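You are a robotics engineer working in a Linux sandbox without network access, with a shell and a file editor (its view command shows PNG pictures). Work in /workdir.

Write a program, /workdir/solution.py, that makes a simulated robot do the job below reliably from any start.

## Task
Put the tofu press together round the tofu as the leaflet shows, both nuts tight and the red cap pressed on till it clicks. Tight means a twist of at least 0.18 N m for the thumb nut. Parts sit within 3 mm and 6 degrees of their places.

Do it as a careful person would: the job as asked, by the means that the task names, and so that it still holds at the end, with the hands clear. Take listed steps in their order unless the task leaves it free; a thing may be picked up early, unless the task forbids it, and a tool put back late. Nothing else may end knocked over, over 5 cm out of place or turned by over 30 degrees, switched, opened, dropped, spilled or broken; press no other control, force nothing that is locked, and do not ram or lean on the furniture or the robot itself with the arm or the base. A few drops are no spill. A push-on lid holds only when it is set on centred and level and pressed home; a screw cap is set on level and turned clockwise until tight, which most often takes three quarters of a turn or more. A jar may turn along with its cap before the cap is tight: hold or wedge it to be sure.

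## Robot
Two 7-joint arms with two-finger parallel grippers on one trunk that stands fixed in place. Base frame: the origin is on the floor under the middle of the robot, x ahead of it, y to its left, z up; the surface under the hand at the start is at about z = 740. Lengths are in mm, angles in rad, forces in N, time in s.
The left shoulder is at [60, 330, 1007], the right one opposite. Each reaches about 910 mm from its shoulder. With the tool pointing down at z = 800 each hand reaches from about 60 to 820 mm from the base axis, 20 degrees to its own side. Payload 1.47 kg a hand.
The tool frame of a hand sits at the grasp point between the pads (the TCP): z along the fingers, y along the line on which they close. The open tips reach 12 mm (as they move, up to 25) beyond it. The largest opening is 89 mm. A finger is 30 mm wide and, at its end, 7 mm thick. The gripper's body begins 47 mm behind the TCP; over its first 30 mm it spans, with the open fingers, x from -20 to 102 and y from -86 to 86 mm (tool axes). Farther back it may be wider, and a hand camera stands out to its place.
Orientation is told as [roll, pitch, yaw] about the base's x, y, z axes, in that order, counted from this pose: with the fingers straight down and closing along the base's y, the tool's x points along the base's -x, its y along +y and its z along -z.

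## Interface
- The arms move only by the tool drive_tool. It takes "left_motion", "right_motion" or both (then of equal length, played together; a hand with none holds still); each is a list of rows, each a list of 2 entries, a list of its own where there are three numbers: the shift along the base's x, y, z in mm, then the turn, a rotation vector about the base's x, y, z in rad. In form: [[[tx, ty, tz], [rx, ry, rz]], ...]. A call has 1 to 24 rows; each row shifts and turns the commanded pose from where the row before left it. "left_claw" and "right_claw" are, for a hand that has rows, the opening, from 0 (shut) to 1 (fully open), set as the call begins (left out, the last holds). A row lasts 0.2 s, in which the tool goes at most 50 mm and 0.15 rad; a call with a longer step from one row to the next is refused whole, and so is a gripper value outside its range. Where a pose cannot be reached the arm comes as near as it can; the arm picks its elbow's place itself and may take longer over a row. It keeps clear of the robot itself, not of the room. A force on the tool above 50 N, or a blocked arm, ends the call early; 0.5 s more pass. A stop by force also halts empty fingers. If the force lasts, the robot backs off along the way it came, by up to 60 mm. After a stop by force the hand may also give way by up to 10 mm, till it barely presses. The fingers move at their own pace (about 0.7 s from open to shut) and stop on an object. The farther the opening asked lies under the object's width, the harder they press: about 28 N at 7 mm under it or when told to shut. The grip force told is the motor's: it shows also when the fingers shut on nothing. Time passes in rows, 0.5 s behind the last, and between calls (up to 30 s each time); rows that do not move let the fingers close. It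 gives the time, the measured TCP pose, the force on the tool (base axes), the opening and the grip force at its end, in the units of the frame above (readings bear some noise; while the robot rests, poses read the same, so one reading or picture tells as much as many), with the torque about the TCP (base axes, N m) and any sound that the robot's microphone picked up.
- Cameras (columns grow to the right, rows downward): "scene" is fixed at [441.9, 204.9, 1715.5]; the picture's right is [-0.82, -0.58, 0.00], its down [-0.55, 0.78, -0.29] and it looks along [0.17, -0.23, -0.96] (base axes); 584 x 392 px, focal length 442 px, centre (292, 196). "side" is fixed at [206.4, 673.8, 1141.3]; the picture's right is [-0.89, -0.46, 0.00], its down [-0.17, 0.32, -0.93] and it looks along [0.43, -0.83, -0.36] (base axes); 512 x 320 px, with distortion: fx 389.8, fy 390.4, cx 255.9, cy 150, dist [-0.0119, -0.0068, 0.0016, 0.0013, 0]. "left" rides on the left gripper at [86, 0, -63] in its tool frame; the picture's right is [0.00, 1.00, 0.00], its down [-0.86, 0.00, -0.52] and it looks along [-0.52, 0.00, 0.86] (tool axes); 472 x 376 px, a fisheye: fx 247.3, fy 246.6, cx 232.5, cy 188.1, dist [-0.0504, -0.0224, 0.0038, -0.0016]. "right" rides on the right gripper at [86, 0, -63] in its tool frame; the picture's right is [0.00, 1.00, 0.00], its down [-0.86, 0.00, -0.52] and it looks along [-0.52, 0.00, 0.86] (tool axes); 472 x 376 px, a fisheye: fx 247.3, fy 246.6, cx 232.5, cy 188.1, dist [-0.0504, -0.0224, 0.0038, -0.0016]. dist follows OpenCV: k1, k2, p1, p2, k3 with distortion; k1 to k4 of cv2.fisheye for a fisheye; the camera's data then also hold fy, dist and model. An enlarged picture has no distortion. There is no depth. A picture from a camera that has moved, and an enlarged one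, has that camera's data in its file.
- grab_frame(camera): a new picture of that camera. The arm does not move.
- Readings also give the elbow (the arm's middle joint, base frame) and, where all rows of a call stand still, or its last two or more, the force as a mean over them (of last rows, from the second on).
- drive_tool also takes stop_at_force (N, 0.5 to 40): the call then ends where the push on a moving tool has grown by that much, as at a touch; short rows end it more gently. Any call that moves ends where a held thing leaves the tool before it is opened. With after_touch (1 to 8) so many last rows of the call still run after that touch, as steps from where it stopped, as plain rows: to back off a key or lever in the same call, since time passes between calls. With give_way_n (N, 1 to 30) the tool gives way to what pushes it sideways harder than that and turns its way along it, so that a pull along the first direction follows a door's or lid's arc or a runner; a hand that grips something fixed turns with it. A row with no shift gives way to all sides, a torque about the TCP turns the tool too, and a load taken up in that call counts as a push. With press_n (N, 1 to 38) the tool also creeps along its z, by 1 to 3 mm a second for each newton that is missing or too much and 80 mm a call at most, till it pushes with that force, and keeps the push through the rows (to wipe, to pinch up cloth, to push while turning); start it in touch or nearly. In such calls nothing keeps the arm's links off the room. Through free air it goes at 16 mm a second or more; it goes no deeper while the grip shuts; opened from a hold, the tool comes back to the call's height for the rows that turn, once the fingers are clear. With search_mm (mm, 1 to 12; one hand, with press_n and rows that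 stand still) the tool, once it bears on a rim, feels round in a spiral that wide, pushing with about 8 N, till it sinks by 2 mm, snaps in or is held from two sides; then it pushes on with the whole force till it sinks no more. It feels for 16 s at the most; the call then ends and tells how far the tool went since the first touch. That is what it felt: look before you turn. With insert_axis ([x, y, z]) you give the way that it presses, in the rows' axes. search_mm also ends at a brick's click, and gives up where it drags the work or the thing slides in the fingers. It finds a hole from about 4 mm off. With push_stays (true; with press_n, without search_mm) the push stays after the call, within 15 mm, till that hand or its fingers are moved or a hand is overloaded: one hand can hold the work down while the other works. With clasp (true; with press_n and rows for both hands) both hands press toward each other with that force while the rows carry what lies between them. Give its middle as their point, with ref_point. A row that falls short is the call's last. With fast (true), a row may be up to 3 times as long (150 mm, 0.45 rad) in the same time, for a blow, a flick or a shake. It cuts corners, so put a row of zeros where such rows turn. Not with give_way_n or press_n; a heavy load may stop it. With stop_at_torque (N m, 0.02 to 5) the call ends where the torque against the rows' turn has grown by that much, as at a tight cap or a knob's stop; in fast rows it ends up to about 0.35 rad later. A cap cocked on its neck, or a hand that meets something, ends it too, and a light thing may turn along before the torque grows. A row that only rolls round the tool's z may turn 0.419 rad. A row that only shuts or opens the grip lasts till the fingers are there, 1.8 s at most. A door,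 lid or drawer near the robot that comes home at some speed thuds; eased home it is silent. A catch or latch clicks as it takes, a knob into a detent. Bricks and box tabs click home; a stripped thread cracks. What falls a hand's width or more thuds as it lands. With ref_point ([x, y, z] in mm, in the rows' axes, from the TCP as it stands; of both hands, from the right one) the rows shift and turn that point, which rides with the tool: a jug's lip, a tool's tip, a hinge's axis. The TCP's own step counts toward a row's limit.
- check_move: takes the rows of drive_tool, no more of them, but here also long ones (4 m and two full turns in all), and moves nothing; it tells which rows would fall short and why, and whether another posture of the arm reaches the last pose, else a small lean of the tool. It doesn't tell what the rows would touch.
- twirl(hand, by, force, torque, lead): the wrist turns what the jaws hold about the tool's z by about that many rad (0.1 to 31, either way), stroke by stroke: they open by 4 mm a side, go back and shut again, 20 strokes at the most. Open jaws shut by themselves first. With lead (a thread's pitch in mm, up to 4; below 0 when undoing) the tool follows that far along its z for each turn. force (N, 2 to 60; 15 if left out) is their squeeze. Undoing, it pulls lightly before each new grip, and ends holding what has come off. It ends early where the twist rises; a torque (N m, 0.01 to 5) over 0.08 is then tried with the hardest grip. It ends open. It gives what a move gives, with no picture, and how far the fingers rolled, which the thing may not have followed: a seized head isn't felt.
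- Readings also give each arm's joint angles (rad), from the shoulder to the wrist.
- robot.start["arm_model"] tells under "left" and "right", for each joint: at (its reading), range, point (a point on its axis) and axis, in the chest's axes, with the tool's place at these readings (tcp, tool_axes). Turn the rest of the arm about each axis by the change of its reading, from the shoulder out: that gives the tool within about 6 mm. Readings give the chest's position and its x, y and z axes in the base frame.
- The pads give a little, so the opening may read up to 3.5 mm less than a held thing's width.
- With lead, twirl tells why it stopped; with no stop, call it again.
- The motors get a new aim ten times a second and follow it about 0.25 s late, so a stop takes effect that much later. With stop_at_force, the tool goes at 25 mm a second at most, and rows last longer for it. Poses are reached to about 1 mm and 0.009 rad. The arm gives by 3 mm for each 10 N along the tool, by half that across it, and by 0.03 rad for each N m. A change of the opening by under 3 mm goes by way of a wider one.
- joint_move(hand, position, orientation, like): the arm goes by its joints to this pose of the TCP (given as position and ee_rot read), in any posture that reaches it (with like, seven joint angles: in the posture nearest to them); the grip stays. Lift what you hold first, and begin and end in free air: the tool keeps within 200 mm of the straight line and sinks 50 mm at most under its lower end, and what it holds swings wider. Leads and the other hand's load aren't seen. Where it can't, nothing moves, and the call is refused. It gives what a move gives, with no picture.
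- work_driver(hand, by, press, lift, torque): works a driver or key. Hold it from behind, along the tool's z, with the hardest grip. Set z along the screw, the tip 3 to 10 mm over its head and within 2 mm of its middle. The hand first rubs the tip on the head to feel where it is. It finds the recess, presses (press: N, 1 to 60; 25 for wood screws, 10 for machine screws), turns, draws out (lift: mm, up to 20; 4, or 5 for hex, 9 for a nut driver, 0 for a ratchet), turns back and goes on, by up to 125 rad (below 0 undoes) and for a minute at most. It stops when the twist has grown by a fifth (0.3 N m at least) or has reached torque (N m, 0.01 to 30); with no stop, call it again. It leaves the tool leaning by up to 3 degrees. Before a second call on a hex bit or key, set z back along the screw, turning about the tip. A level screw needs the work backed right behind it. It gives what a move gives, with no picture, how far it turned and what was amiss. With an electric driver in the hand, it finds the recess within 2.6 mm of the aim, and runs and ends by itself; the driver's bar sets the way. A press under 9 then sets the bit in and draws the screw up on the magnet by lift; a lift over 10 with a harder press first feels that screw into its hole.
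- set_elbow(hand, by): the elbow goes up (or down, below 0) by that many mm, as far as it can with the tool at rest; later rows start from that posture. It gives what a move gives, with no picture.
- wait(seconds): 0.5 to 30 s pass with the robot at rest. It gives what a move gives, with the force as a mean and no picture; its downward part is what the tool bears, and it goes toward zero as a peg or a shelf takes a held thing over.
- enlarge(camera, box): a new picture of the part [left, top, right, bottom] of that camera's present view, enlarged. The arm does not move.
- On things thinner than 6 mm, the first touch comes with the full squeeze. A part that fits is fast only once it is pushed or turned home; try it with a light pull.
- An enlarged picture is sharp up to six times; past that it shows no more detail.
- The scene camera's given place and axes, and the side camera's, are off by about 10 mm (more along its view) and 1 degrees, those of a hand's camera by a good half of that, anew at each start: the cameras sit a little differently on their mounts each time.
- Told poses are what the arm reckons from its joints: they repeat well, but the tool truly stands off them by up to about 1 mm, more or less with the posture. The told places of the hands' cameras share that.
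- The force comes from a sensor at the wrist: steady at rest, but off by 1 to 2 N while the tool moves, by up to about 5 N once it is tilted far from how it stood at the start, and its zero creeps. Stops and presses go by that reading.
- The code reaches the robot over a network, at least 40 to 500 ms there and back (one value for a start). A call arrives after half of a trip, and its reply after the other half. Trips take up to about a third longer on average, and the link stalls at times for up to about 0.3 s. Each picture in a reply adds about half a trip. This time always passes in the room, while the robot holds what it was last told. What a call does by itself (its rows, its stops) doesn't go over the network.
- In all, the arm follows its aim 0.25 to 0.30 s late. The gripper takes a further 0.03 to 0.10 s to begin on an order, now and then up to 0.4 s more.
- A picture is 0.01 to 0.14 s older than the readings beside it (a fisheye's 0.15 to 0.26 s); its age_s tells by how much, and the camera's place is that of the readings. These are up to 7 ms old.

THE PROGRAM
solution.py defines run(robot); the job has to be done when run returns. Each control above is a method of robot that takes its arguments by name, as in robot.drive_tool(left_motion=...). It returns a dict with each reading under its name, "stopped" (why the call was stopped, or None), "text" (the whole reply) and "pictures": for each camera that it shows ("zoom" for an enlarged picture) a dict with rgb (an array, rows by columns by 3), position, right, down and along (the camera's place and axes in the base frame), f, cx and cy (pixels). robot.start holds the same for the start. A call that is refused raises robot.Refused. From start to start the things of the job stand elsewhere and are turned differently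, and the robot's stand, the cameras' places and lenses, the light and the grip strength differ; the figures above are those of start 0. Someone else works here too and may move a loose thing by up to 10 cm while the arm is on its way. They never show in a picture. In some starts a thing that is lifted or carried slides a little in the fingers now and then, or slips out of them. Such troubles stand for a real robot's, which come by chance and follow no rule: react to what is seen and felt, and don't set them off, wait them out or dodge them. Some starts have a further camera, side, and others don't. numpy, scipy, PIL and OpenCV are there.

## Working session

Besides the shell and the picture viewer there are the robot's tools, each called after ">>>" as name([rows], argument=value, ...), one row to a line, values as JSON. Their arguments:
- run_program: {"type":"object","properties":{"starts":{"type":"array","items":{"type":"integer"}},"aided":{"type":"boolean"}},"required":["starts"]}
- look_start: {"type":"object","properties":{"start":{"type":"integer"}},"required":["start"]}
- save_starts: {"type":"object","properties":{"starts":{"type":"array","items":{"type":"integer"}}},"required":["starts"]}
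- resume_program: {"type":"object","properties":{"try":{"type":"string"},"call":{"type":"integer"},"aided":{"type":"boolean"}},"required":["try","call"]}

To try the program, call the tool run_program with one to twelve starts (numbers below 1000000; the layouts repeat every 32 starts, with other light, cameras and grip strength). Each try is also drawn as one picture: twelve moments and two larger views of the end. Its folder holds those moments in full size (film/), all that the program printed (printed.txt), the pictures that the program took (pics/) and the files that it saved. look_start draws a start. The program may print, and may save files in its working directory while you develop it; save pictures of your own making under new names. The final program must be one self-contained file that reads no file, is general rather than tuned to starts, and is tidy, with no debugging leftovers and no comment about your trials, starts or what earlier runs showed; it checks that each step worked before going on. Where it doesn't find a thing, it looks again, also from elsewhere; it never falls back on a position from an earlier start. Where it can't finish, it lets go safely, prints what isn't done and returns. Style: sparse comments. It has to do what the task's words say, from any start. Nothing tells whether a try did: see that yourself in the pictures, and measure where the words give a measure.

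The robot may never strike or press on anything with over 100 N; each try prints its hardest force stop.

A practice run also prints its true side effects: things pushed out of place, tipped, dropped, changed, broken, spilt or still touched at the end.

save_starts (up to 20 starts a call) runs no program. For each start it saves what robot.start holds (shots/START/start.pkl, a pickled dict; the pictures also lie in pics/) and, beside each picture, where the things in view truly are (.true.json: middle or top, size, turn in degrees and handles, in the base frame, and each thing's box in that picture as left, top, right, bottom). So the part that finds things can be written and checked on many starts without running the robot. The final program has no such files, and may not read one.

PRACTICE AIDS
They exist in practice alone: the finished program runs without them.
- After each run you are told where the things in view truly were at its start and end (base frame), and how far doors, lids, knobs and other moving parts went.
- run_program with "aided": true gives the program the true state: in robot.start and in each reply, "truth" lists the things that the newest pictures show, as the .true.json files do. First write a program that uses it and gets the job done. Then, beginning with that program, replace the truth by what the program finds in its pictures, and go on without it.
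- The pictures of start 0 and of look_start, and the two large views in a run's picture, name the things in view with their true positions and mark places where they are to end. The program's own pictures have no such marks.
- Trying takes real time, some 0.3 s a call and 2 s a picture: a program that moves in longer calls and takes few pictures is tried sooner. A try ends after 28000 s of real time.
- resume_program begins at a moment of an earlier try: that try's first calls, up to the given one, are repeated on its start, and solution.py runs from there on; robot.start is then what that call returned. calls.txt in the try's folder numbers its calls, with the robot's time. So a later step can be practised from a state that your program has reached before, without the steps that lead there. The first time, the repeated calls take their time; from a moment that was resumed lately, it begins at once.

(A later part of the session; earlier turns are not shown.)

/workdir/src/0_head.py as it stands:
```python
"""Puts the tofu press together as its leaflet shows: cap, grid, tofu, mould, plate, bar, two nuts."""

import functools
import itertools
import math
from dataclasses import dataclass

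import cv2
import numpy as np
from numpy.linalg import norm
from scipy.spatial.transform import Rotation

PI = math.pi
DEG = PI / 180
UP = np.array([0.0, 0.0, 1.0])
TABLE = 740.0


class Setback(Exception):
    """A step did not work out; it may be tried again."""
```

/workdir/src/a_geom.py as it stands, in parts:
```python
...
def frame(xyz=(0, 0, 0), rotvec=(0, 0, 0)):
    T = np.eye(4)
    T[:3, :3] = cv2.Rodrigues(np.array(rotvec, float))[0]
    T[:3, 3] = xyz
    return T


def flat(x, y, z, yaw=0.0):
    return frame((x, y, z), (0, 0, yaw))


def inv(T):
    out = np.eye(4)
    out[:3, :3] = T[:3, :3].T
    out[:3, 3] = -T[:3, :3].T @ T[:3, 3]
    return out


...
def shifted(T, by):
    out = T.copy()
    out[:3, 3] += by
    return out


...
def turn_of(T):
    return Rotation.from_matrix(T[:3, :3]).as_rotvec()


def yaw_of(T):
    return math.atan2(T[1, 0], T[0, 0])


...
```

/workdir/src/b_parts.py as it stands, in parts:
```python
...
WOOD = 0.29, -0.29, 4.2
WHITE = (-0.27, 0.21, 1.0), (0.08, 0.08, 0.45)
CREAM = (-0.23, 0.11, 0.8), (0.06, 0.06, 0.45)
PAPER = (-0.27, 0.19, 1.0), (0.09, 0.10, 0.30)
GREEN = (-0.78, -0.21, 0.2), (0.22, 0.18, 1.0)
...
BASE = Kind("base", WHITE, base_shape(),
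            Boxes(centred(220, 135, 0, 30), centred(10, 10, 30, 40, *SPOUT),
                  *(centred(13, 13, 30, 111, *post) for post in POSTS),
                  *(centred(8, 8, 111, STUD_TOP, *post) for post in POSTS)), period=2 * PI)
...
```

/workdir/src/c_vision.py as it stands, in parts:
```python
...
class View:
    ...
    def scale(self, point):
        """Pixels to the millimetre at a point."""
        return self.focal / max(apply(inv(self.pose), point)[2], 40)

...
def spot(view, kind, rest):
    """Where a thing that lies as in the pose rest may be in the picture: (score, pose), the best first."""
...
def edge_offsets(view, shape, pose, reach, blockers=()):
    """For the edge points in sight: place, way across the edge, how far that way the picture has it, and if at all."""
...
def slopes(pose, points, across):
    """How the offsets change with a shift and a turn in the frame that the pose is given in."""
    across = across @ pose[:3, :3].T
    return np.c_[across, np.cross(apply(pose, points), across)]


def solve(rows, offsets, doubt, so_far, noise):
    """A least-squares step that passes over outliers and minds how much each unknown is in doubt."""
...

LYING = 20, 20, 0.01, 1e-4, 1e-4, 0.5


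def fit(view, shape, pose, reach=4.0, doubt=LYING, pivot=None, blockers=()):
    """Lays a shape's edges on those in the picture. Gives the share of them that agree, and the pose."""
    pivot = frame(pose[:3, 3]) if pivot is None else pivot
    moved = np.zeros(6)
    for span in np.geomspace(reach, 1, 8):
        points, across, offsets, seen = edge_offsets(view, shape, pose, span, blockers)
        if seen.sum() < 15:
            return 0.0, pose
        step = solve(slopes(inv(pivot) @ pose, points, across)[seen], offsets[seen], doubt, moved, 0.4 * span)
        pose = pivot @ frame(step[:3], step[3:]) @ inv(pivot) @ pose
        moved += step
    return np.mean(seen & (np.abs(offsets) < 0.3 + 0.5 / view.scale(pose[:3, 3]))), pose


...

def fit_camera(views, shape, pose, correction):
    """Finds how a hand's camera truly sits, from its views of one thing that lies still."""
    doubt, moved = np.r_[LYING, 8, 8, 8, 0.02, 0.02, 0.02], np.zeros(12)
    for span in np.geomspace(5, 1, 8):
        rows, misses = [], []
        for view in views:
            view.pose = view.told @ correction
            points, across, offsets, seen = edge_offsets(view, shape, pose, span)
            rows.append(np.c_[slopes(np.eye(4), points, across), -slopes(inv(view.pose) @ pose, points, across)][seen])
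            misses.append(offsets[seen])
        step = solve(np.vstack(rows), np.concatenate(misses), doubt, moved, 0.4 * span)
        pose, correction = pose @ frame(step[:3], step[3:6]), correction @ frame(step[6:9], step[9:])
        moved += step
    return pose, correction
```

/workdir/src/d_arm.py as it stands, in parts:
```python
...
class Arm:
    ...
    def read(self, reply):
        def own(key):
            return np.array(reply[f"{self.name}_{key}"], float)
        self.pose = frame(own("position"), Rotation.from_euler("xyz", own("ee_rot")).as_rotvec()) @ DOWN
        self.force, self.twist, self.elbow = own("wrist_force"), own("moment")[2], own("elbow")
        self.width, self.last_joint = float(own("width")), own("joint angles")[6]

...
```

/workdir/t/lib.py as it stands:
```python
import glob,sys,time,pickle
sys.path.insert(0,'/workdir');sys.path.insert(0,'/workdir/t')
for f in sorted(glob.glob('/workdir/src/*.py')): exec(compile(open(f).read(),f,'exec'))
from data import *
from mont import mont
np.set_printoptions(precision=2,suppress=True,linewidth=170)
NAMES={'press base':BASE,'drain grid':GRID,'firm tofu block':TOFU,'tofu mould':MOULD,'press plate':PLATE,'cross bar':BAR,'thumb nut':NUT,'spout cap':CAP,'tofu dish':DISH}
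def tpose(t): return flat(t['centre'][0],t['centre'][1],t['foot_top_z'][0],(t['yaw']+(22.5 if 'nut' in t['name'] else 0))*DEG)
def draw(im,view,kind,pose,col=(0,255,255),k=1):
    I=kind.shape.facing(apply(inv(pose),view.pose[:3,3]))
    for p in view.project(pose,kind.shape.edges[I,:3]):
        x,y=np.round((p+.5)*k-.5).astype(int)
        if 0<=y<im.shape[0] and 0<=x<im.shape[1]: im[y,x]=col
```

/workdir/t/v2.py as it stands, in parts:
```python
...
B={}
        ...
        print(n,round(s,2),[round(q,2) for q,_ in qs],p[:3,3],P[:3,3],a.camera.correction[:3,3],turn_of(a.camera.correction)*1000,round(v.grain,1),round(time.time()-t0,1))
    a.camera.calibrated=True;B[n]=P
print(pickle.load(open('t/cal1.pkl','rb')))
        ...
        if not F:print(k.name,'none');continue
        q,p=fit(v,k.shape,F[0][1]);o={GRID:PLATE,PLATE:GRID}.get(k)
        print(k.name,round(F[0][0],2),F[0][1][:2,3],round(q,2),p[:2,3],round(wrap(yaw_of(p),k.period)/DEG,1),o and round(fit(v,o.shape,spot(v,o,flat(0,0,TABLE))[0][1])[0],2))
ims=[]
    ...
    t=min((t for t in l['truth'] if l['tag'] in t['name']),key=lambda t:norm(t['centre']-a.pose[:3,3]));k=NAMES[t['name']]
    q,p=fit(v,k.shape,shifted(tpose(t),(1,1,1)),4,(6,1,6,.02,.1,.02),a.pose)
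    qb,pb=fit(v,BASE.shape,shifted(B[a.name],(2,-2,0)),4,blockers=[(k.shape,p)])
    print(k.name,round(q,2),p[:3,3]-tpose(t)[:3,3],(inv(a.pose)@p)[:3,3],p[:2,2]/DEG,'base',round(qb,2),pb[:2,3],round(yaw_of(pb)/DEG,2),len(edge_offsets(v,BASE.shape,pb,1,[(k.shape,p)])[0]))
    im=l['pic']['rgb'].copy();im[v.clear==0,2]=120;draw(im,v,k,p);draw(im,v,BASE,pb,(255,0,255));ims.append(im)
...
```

```bash
cd /workdir; python3 - <<'E'
s=open('/workdir/src/c_vision.py').read()
a=s.index('def fit_camera')
s=s[:a]+'''def fit_camera(sightings):
    """How a hand's camera truly sits, and where a thing on the table is, from (view, seen pose) pairs."""
    def unpack(x):
        return frame(x[:3], x[3:6]), flat(x[6], x[7], TABLE, x[8])

    def misses(x):
        correction, pose = unpack(x)
        errors = [inv(pose) @ view.told @ correction @ inv(view.pose) @ seen for view, seen in sightings]
        return np.r_[x[:3] / 8, x[3:6] / 0.012, np.ravel([(e[:3, 3] / 0.5, turn_of(e) / 0.004) for e in errors])]

    first = sightings[0][1]
    result = least_squares(misses, np.r_[np.zeros(6), first[:2, 3], yaw_of(first)], x_scale="jac", loss="soft_l1")
    if np.abs(result.fun).max() > 8:
        raise Setback("the views of the base do not agree")
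    return unpack(result.x)
'''
s=s.replace("LYING = 20, 20, 0.01, 1e-4, 1e-4, 0.5\n","""# How much in doubt the shifts (mm) and turns (rad) of a thing are.
LYING = 20, 20, 0.5, 0.002, 0.002, 0.5
LOOSE = 20, 20, 10, 0.02, 0.02, 0.5
GRIPPED = 6, 0.5, 6, 0.02, 0.1, 0.02
""")
open('/workdir/src/c_vision.py','w').write(s)
s=open('/workdir/src/0_head.py').read()
s=s.replace("from scipy.spatial","from scipy.optimize import least_squares\nfrom scipy.spatial")
open('/workdir/src/0_head.py','w').write(s)
s=open('/workdir/src/b_parts.py').read()
s=s.replace("WHITE = (-0.27, 0.21, 1.0), (0.08, 0.08, 0.45)","WHITE = (-0.28, 0.235, 0.9), (0.06, 0.06, 0.5)").replace("CREAM = (-0.23, 0.11, 0.8), (0.06, 0.06, 0.45)","CREAM = (-0.235, 0.115, 0.7), (0.05, 0.05, 0.5)").replace("PAPER = (-0.27, 0.19, 1.0)","PAPER = (-0.28, 0.21, 1.0)")
open('/workdir/src/b_parts.py','w').write(s)
s=open('/workdir/t/v2.py').read()
a=s.index("        qs=");b=s.index("    a.camera.calibrated=True")
s=s[:a]+'''        qs=[fit(v,BASE.shape,p@flat(0,0,0,t),r,LOOSE) for t in(0,PI) for r in (6,12)]
        q,p=max(qs,key=lambda i:i[0]);vs.append((v,p))
        print(n,round(s,2),np.array([q for q,_ in qs]),p[:3,3],p[:2,2]*1000,round(v.grain,1),round(time.time()-t0,1))
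    for sub in (vs[:5],vs[:4],vs):
        C,P=fit_camera(sub);print(P[:3,3],C[:3,3],turn_of(C)*1000)
    for v,p in vs:
        e=inv(P)@v.told@C@inv(v.pose)@p;print('   ',e[:3,3],turn_of(e)*1000)
    a.camera.correction=C
'''+s[b:]
open('/workdir/t/v2.py','w').write(s)
E
python3 t/v2.py
```

```text
left 0.74 [0.6  0.6  0.96 0.97] [650.55 -22.75 739.33] [-2.6  -9.22] 5.2 0.3
left 0.81 [0.59 0.59 0.88 0.88] [643.25 -21.28 739.11] [ 4.58 -4.94] 5.9 0.4
left 0.6 [0.55 0.55 0.92 0.92] [637.55 -24.18 739.52] [9.23 0.98] 6.1 0.2
left 0.52 [0.93 0.93 0.54 0.54] [636.35 -31.77 739.65] [4.21 4.42] 5.7 0.2
left 0.81 [0.94 0.94 0.55 0.55] [639.94 -36.43 738.94] [-0.17  3.05] 5.2 0.3
left 0.81 [0.4  0.48 0.42 0.92] [641.08 -35.94 736.71] [1.33 2.12] 5.3 0.4
left 0.76 [0.93 0.93 0.72 0.69] [646.64 -37.76 739.04] [-2.27  3.23] 5.8 0.3
left 0.75 [0.54 0.57 0.92 0.93] [651.41 -34.18 738.99] [-4.43 -1.45] 6.0 0.3
[645.31 -29.32 740.  ] [-6.21 -3.94 -2.99] [  0.21  -0.81 -13.  ]
[645.27 -29.53 740.  ] [-5.95 -3.97 -3.09] [  0.29  -2.74 -10.3 ]
[645.11 -29.31 740.  ] [-5.97 -3.9  -2.92] [  0.35  -1.7  -11.13]
    [ 0.04  0.43 -0.27] [2.16 2.03 0.89]
    [ 0.04 -0.06 -0.1 ] [ 0.31 -0.33 -0.12]
    [-0.17 -0.12 -0.07] [-1.98 -1.35  0.83]
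    [ 0.28  0.18 -0.03] [ 0.93  0.65 -0.8 ]
    [ 0.05 -0.01  0.21] [ 0.61  2.31 -0.57]
    [ 0.06 -0.13 -0.18] [-1.01 -1.07 -0.18]
    [-0.09 -0.02  0.14] [-1.48  0.6  -0.01]
    [-0.17 -0.18  0.26] [-0.91  1.85 -0.03]
right 0.75 [0.64 0.63 0.98 0.98] [650.23 -31.23 750.88] [-5.28 -6.52] 4.2 0.3
right 0.89 [0.58 0.58 0.91 0.91] [647.9  -34.17 751.54] [-8.07 -4.46] 4.8 0.5
right 0.67 [0.4  0.43 0.54 0.56] [643.71 -47.16 750.94] [3.06 4.15] 5.2 0.3
right 0.9 [0.52 0.54 0.94 0.94] [639.02 -35.22 749.23] [-1.99  6.89] 5.2 0.3
right 0.72 [0.58 0.64 0.93 0.93] [637.94 -29.62 749.77] [ 6.05 11.83] 4.2 0.3
right 0.84 [0.46 0.6  0.48 0.93] [635.14 -29.74 746.88] [5.21 9.34] 4.3 0.3
right 0.82 [0.62 0.62 0.92 0.92] [641.11 -24.5  749.65] [9.8  3.32] 5.0 0.3
right 0.8 [0.6  0.55 0.89 0.89] [645.51 -23.73 749.87] [ 9.9  -3.57] 5.0 0.3Traceback (most recent call last):
  File "/workdir/t/v2.py", line 18, in <module>
    C,P=fit_camera(sub);print(P[:3,3],C[:3,3],turn_of(C)*1000)
        ~~~~~~~~~~^^^^^
  File "/workdir/src/c_vision.py", line 209, in fit_camera
    raise Setback("the views of the base do not agree")
Setback: the views of the base do not agree
```

```bash
cd /workdir; python3 - <<'E'
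s=open('/workdir/src/c_vision.py').read()
a=s.index('def fit(view');b=s.index('def fit_camera')
s=s[:a]+'''def refine(view, shape, pose, doubt, pivot, blockers):
    moved = np.zeros(6)
    for span in np.geomspace(5, 1, 8):
        points, across, offsets, seen = edge_offsets(view, shape, pose, span, blockers)
        if seen.sum() < 25:
            return 0.0, pose
        step = solve(slopes(inv(pivot) @ pose, points, across)[seen], offsets[seen], doubt, moved, 0.4 * span)
        pose = pivot @ frame(step[:3], step[3:]) @ inv(pivot) @ pose
        moved += step
    return np.mean(seen & (np.abs(offsets) < 0.3 + 0.5 / view.scale(pose[:3, 3]))), pose


def fit(view, shape, guesses, doubt=LYING, pivot=None, blockers=()):
    """Lays a shape's edges on those in the picture. Gives the share of them that agree, and the pose."""
    nudges = [n for n, d in zip(np.diag([7, 7, 7, 0.1, 0.1, 0.1]), doubt) if d > 0.7 * n.max()]
    best = 0.0, guesses[0]
    for nudge in [np.zeros(6), *nudges, *(-n for n in nudges)]:
        for guess in guesses:
            about = frame(guess[:3, 3]) if pivot is None else pivot
            start = about @ frame(nudge[:3], nudge[3:]) @ inv(about) @ guess
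            share, pose = refine(view, shape, start, doubt, about, blockers)
            if share > best[0] + 0.02:
                best = share, pose
        if best[0] > 0.93:
            break
    return best


'''+s[b:]
open('/workdir/src/c_vision.py','w').write(s)
s=open('/workdir/t/v2.py').read()
s=s.replace("[fit(v,BASE.shape,p@flat(0,0,0,t),r,LOOSE) for t in(0,PI) for r in (6,12)]","[fit(v,BASE.shape,[p@flat(0,0,0,t)],LOOSE) for t in(0,PI)]")
s=s.replace("fit(v,k.shape,F[0][1])","fit(v,k.shape,[F[0][1]])").replace("spot(v,o,flat(0,0,TABLE))[0][1])","[spot(v,o,flat(0,0,TABLE))[0][1]])")
s=s.replace("shifted(tpose(t),(1,1,1)),4,(6,1,6,.02,.1,.02)","[shifted(tpose(t),(1,1,1))],GRIPPED").replace("shifted(B[a.name],(2,-2,0)),4,","[shifted(B[a.name],(2,-2,0))],").replace("pb[:2,3]","pb[:3,3]")
open('/workdir/t/v2.py','w').write(s)
E
python3 t/v2.py | tail -n +20
```

```text
right 0.75 [0.64 0.98] [650.24 -31.23 750.87] [-5.2  -6.48] 4.2 0.5
right 0.89 [0.59 0.9 ] [647.9  -34.18 751.54] [-8.08 -4.33] 4.8 1.0
right 0.67 [0.53 0.91] [643.74 -35.39 750.94] [-5.97  3.23] 5.2 0.8
right 0.9 [0.52 0.94] [639.02 -35.23 749.23] [-2.04  6.83] 5.2 0.5
right 0.72 [0.67 0.93] [637.94 -29.62 749.78] [ 6.01 11.63] 4.2 0.8
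right 0.84 [0.55 0.93] [635.15 -29.73 746.88] [5.14 9.07] 4.3 0.9
right 0.82 [0.61 0.92] [641.11 -24.51 749.65] [9.77 3.27] 5.0 0.7
right 0.8 [0.62 0.89] [645.5  -23.72 749.87] [ 9.99 -3.47] 5.0 0.9
[645.15 -30.37 740.  ] [ 3.41 -8.99  7.03] [ 3.42 -9.3   1.83]
[645.26 -30.34 740.  ] [ 3.3  -9.06  7.08] [ 3.04 -8.49  1.42]
[645.07 -30.46 740.  ] [ 3.43 -8.75  7.14] [ 3.82 -9.65  1.67]
    [ 0.01  0.46 -0.28] [ 1.38 -0.9  -1.77]
    [ 0.01 -0.1   0.17] [0.12 1.86 0.65]
    [ 0.17 -0.05  0.1 ] [-1.46  0.57  0.01]
    [-0.25  0.13  0.09] [-1.18  2.33  0.03]
    [-0.04 -0.27 -0.15] [-2.27 -3.06  1.99]
    [-0.04  0.28  0.29] [-1.33  0.65 -0.97]
    [-0.04 -0.09  0.04] [-0.82 -0.53  0.18]
    [ 0.17 -0.27 -0.01] [-1.42 -0.24 -0.08]
{'left': array([ -5.78,  -3.87,  -2.25,   0.91,  -2.05, -12.61]), 'right': array([ 3.33, -8.43,  6.54,  3.25, -9.29, -0.22])}
grid 0.83 [536.37 240.75] 0.99 [537.04 242.1 ] 59.9 0.62
grid 0.82 [536.51 241.26] 0.99 [537.23 242.08] 59.9 0.54
grid 0.76 [537.35 243.79] 0.99 [537.51 242.39] 59.9 0.43
grid 0.8 [537.49 243.66] 1.0 [537.16 242.25] 59.8 0.4
grid 0.86 [537.93 241.9 ] 1.0 [537.14 242.  ] 59.9 0.75
tofu 0.86 [706.61 242.91] 1.0 [706.68 241.33] 89.0 None
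tofu 0.88 [706.6  241.05] 0.99 [707.3  241.32] 89.0 None
tofu 0.93 [706.96 241.95] 1.0 [707.43 241.57] 89.0 None
tofu 0.87 [707.07 240.39] 1.0 [707.62 241.17] 89.0 None
tofu 0.94 [707.6  240.77] 0.99 [707.39 241.2 ] 89.0 None
nut 0.78 [503.51  26.6 ] 0.95 [503.37  26.44] 16.0 None
nut 0.72 [503.12  27.57] 0.89 [503.37  26.64] 16.1 None
nut none
nut 0.81 [502.84  27.32] 0.96 [502.9   27.16] 16.0 None
mould 0.53 [ 606.42 -365.67] 1.0 [ 607.35 -365.36] 24.9 None
mould 0.52 [ 608.15 -365.13] 1.0 [ 607.33 -365.13] 24.9 None
mould none
mould 0.46 [ 606.96 -366.51] 0.99 [ 607.62 -365.16] 24.9 None
mould 0.45 [ 608.57 -366.06] 0.85 [ 607.44 -365.19] 24.9 None
plate 0.87 [ 676.22 -242.45] 0.92 [ 678.06 -241.98] 13.1 0.25
plate 0.8 [ 677.4  -241.84] 0.74 [ 678.07 -242.12] 12.9 0.29
plate 0.86 [ 679.14 -242.84] 0.96 [ 678.37 -242.34] 13.0 0.33
plate 0.92 [ 677.95 -243.37] 0.89 [ 677.9  -242.62] 13.0 0.26
plate 0.91 [ 678.03 -241.98] 0.71 [ 677.72 -242.41] 12.6 0.26
cap 0.89 [ 557.29 -185.66] 0.94 [ 557.23 -185.7 ] -2.5 None
cap 0.88 [ 557.12 -185.58] 0.98 [ 557.07 -185.58] 3.9 None
cap 0.65 [ 557.53 -185.4 ] 0.93 [ 557.06 -185.27] 1.6 None
cap 0.79 [ 557.24 -185.53] 0.93 [ 557.28 -185.28] -4.7 None
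bar 0.49 [794.49  41.42] 1.0 [792.83  41.38] 85.5 None
bar 0.44 [792.64  40.99] 1.0 [792.7   41.47] 85.5 None
bar 0.5 [793.51  42.77] 1.0 [792.84  41.6 ] 85.5 None
bar 0.59 [791.89  43.43] 1.0 [792.24  41.4 ] 85.5 None
bar 0.65 [791.47  43.25] 1.0 [792.34  41.17] 85.5 None
cap 0.74 [0.87 2.79 2.17] [ 3.53  0.78 28.83] [ 0.13 -6.11] base 1.0 [646.55 -31.1  739.99] -90.64 29
cap 0.71 [-2.22  2.64  2.59] [ 4.12  1.38 28.51] [ 5.75 -3.12] base 0.92 [646.32 -31.3  739.88] -90.28 149
cap 0.73 [ 3.21 -0.48 -5.62] [-2.33  1.85 38.25] [-0.9   0.76] base 0.93 [646.15 -31.46 739.73] -90.28 122
cap 0.69 [0.5  0.12 3.72] [-16.85   0.2  160.51] [0.26 0.24] base 0.96 [645.48 -29.63 740.6 ] -90.27 315
grid 1.0 [-0.19  0.83 -0.62] [-25.25   0.01  28.67] [ 0.53 -0.33] base 0.0 [647.11 -31.31 740.  ] -89.96 0
grid 1.0 [ 0.97  0.85 -0.33] [-26.25  -0.71  27.52] [0.01 0.4 ] base 0.92 [645.43 -29.17 739.96] -90.02 222
grid 0.96 [-0.2  -1.89  4.  ] [-65.94  -0.12 148.2 ] [0.41 2.54] base 0.89 [645.23 -29.37 739.93] -90.01 332
tofu 0.97 [ 0.25  0.83 -0.2 ] [-10.55  -0.61  35.37] [ 0.44 -0.32] base 0.0 [647.11 -31.31 740.  ] -89.96 0
tofu 0.95 [ 1.03  0.4  -0.39] [-10.74  -0.93  35.42] [-0.09 -0.76] base 0.97 [645.53 -29.28 740.03] -89.99 206
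tofu 0.95 [ 0.23  0.04 -0.51] [-39.06  -0.54 145.88] [0.28 0.42] base 0.89 [645.22 -29.29 739.96] -89.95 345
mould 0.97 [-0.57 -0.86  0.45] [-9.82 -0.27 59.45] [-0.22  0.37] base 0.0 [647.07 -32.46 740.  ] -90.23 0
mould 0.93 [ 0.33 -0.42 -0.04] [-9.53 -0.8  59.69] [ 0.12 -0.19] base 0.88 [645.02 -30.49 739.96] -90.19 191
mould 0.84 [1.91 0.5  1.24] [-28.85   3.04 166.38] [-0.27 -0.48] base 0.95 [644.75 -30.49 740.04] -90.28 354
plate 0.94 [-0.98 -0.82 -0.62] [-0.75 -0.76 43.42] [0.08 1.34] base 0.0 [647.07 -32.46 740.  ] -90.23 16
plate 0.98 [ 0.42 -1.21 -0.66] [ 0.   -0.19 43.36] [0.49 0.62] base 0.92 [645.09 -30.37 740.02] -90.26 200
plate 0.94 [-0.76 -2.42 -2.43] [ -0.15  -0.02 126.43] [0.74 0.78] base 0.91 [644.69 -30.74 740.04] -90.27 264
bar 0.97 [ 0.9   0.85 -0.58] [-13.05   3.01  36.87] [ 0.41 -0.15] base 0.88 [644.22 -28.51 739.99] -90.05 101
bar 0.99 [ 0.31  0.24 -0.68] [-13.21   3.36  36.66] [1.03 0.12] base 0.91 [644.61 -29.55 740.19] -90.01 374
bar 0.99 [0.4  0.18 0.32] [-13.17   3.28  36.7 ] [0.66 0.1 ] base 0.8 [644.66 -29.7  739.98] -90.08 166
bar 0.75 [1.42 1.31 5.4 ] [-13.47  -0.52  34.69] [-0.35  1.46] base 1.0 [645.16 -29.25 740.  ] -89.99 132
bar 0.71 [ 1.46  1.77 10.63] [-14.26  -0.41  35.32] [-0.39 -0.73] base 1.0 [644.89 -29.4  740.12] -90.0 131
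bar 0.95 [0.16 1.01 0.03] [-12.85   3.04  36.44] [1.02 0.28] base 0.9 [644.96 -29.25 740.  ] -90.0 116
bar 0.87 [-0.37  1.01  1.93] [-14.44  -0.1   37.88] [1.08 0.64] base 0.91 [645.25 -29.41 740.16] -90.03 163
bar 0.97 [-0.16  0.75 -0.72] [-26.5   17.52  71.97] [1.04 0.25] base 0.95 [644.87 -29.2  739.94] -89.98 189
nut 0.83 [0.68 0.39 0.53] [ 0.21 -0.56 30.37] [0.14 0.19] base 0.0 [647.11 -31.31 740.  ] -89.96 0
```

View /workdir/t/a.png

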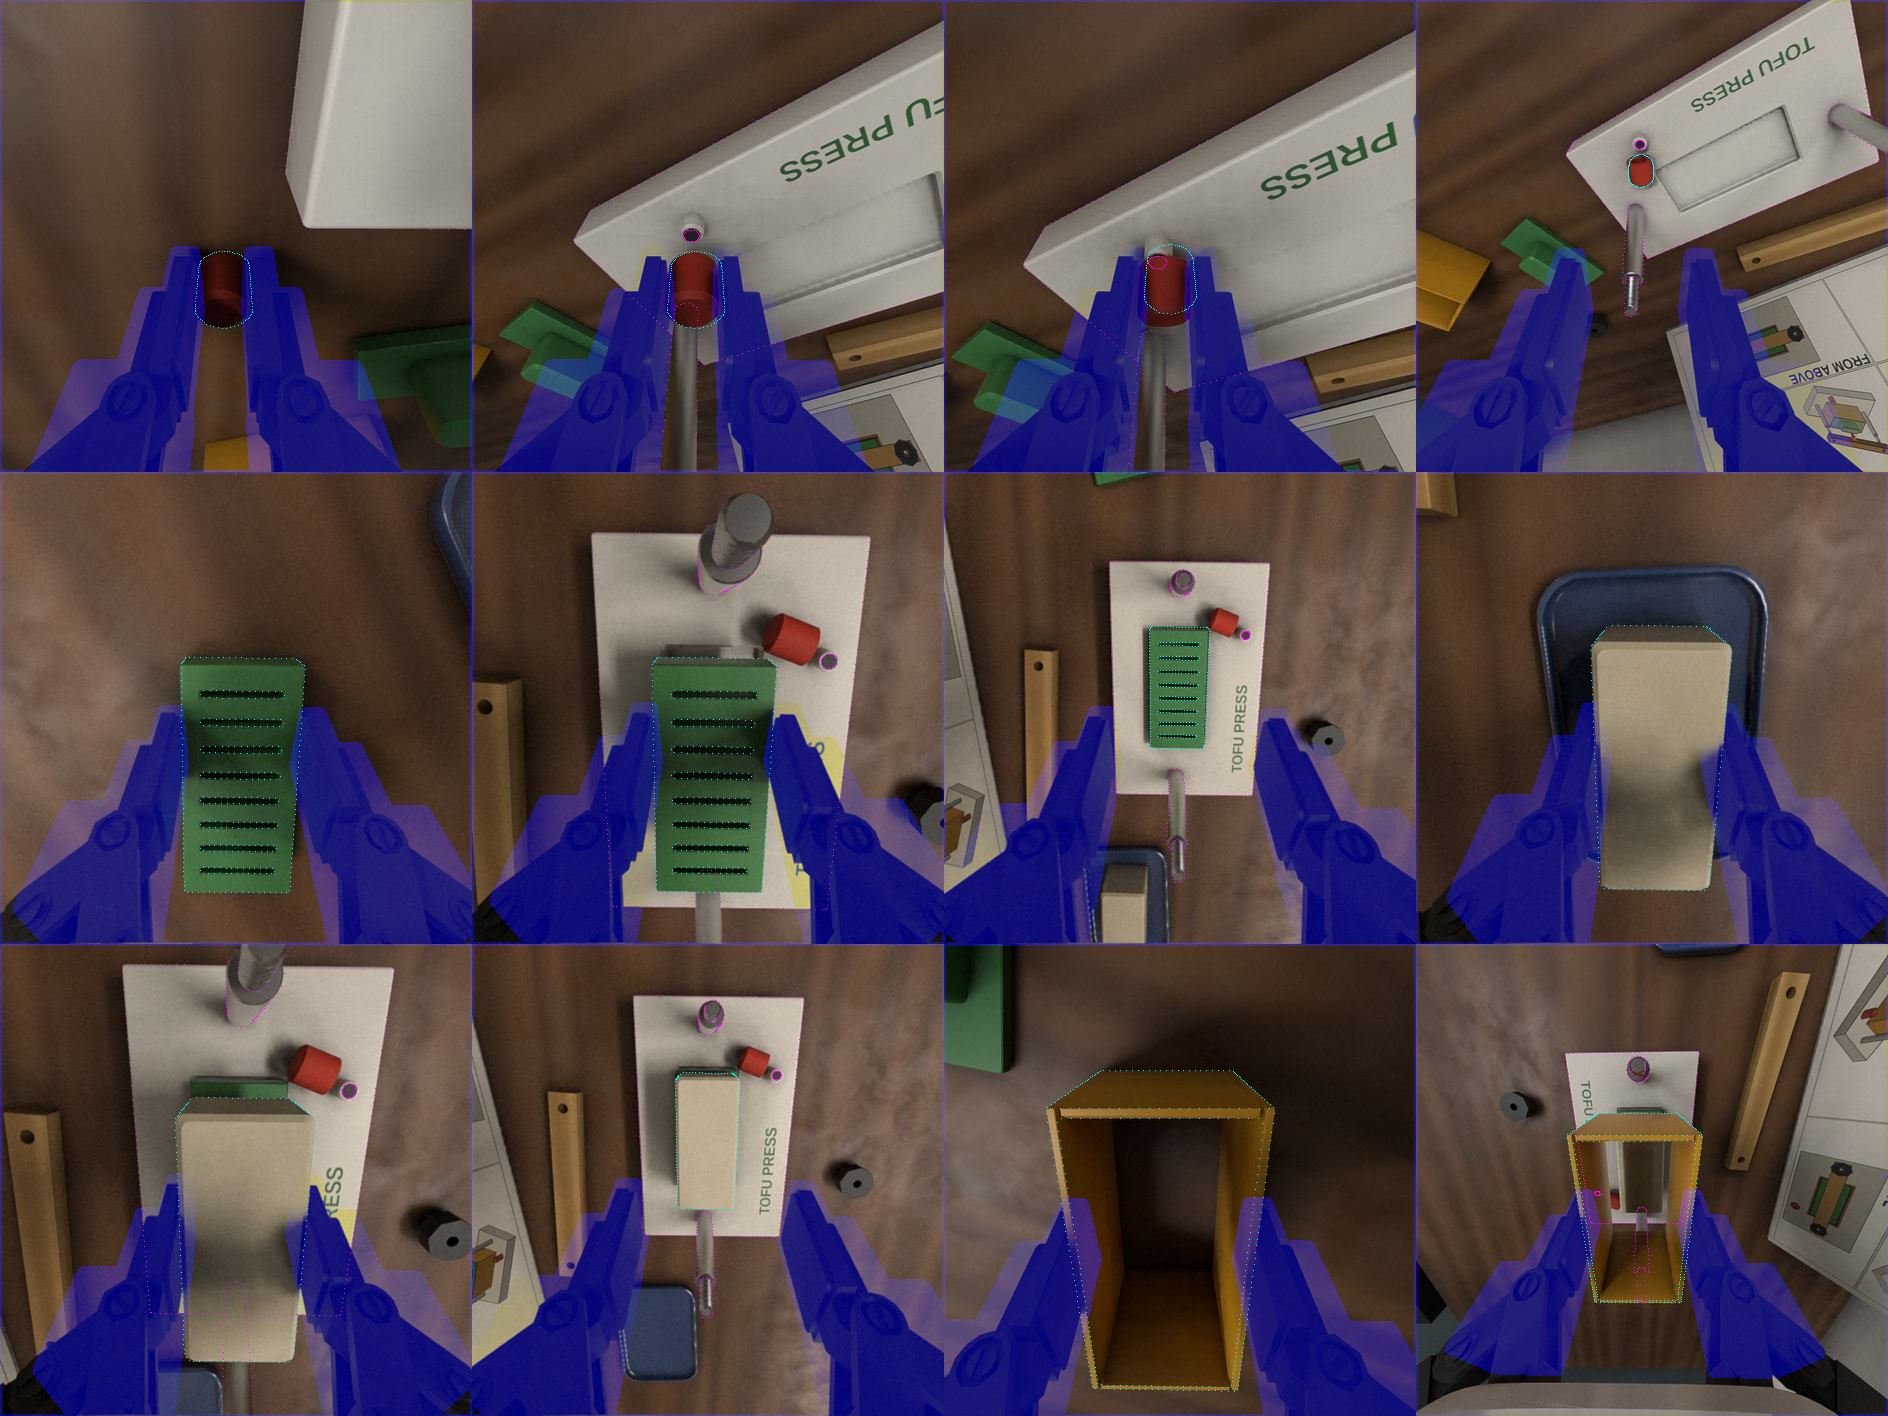

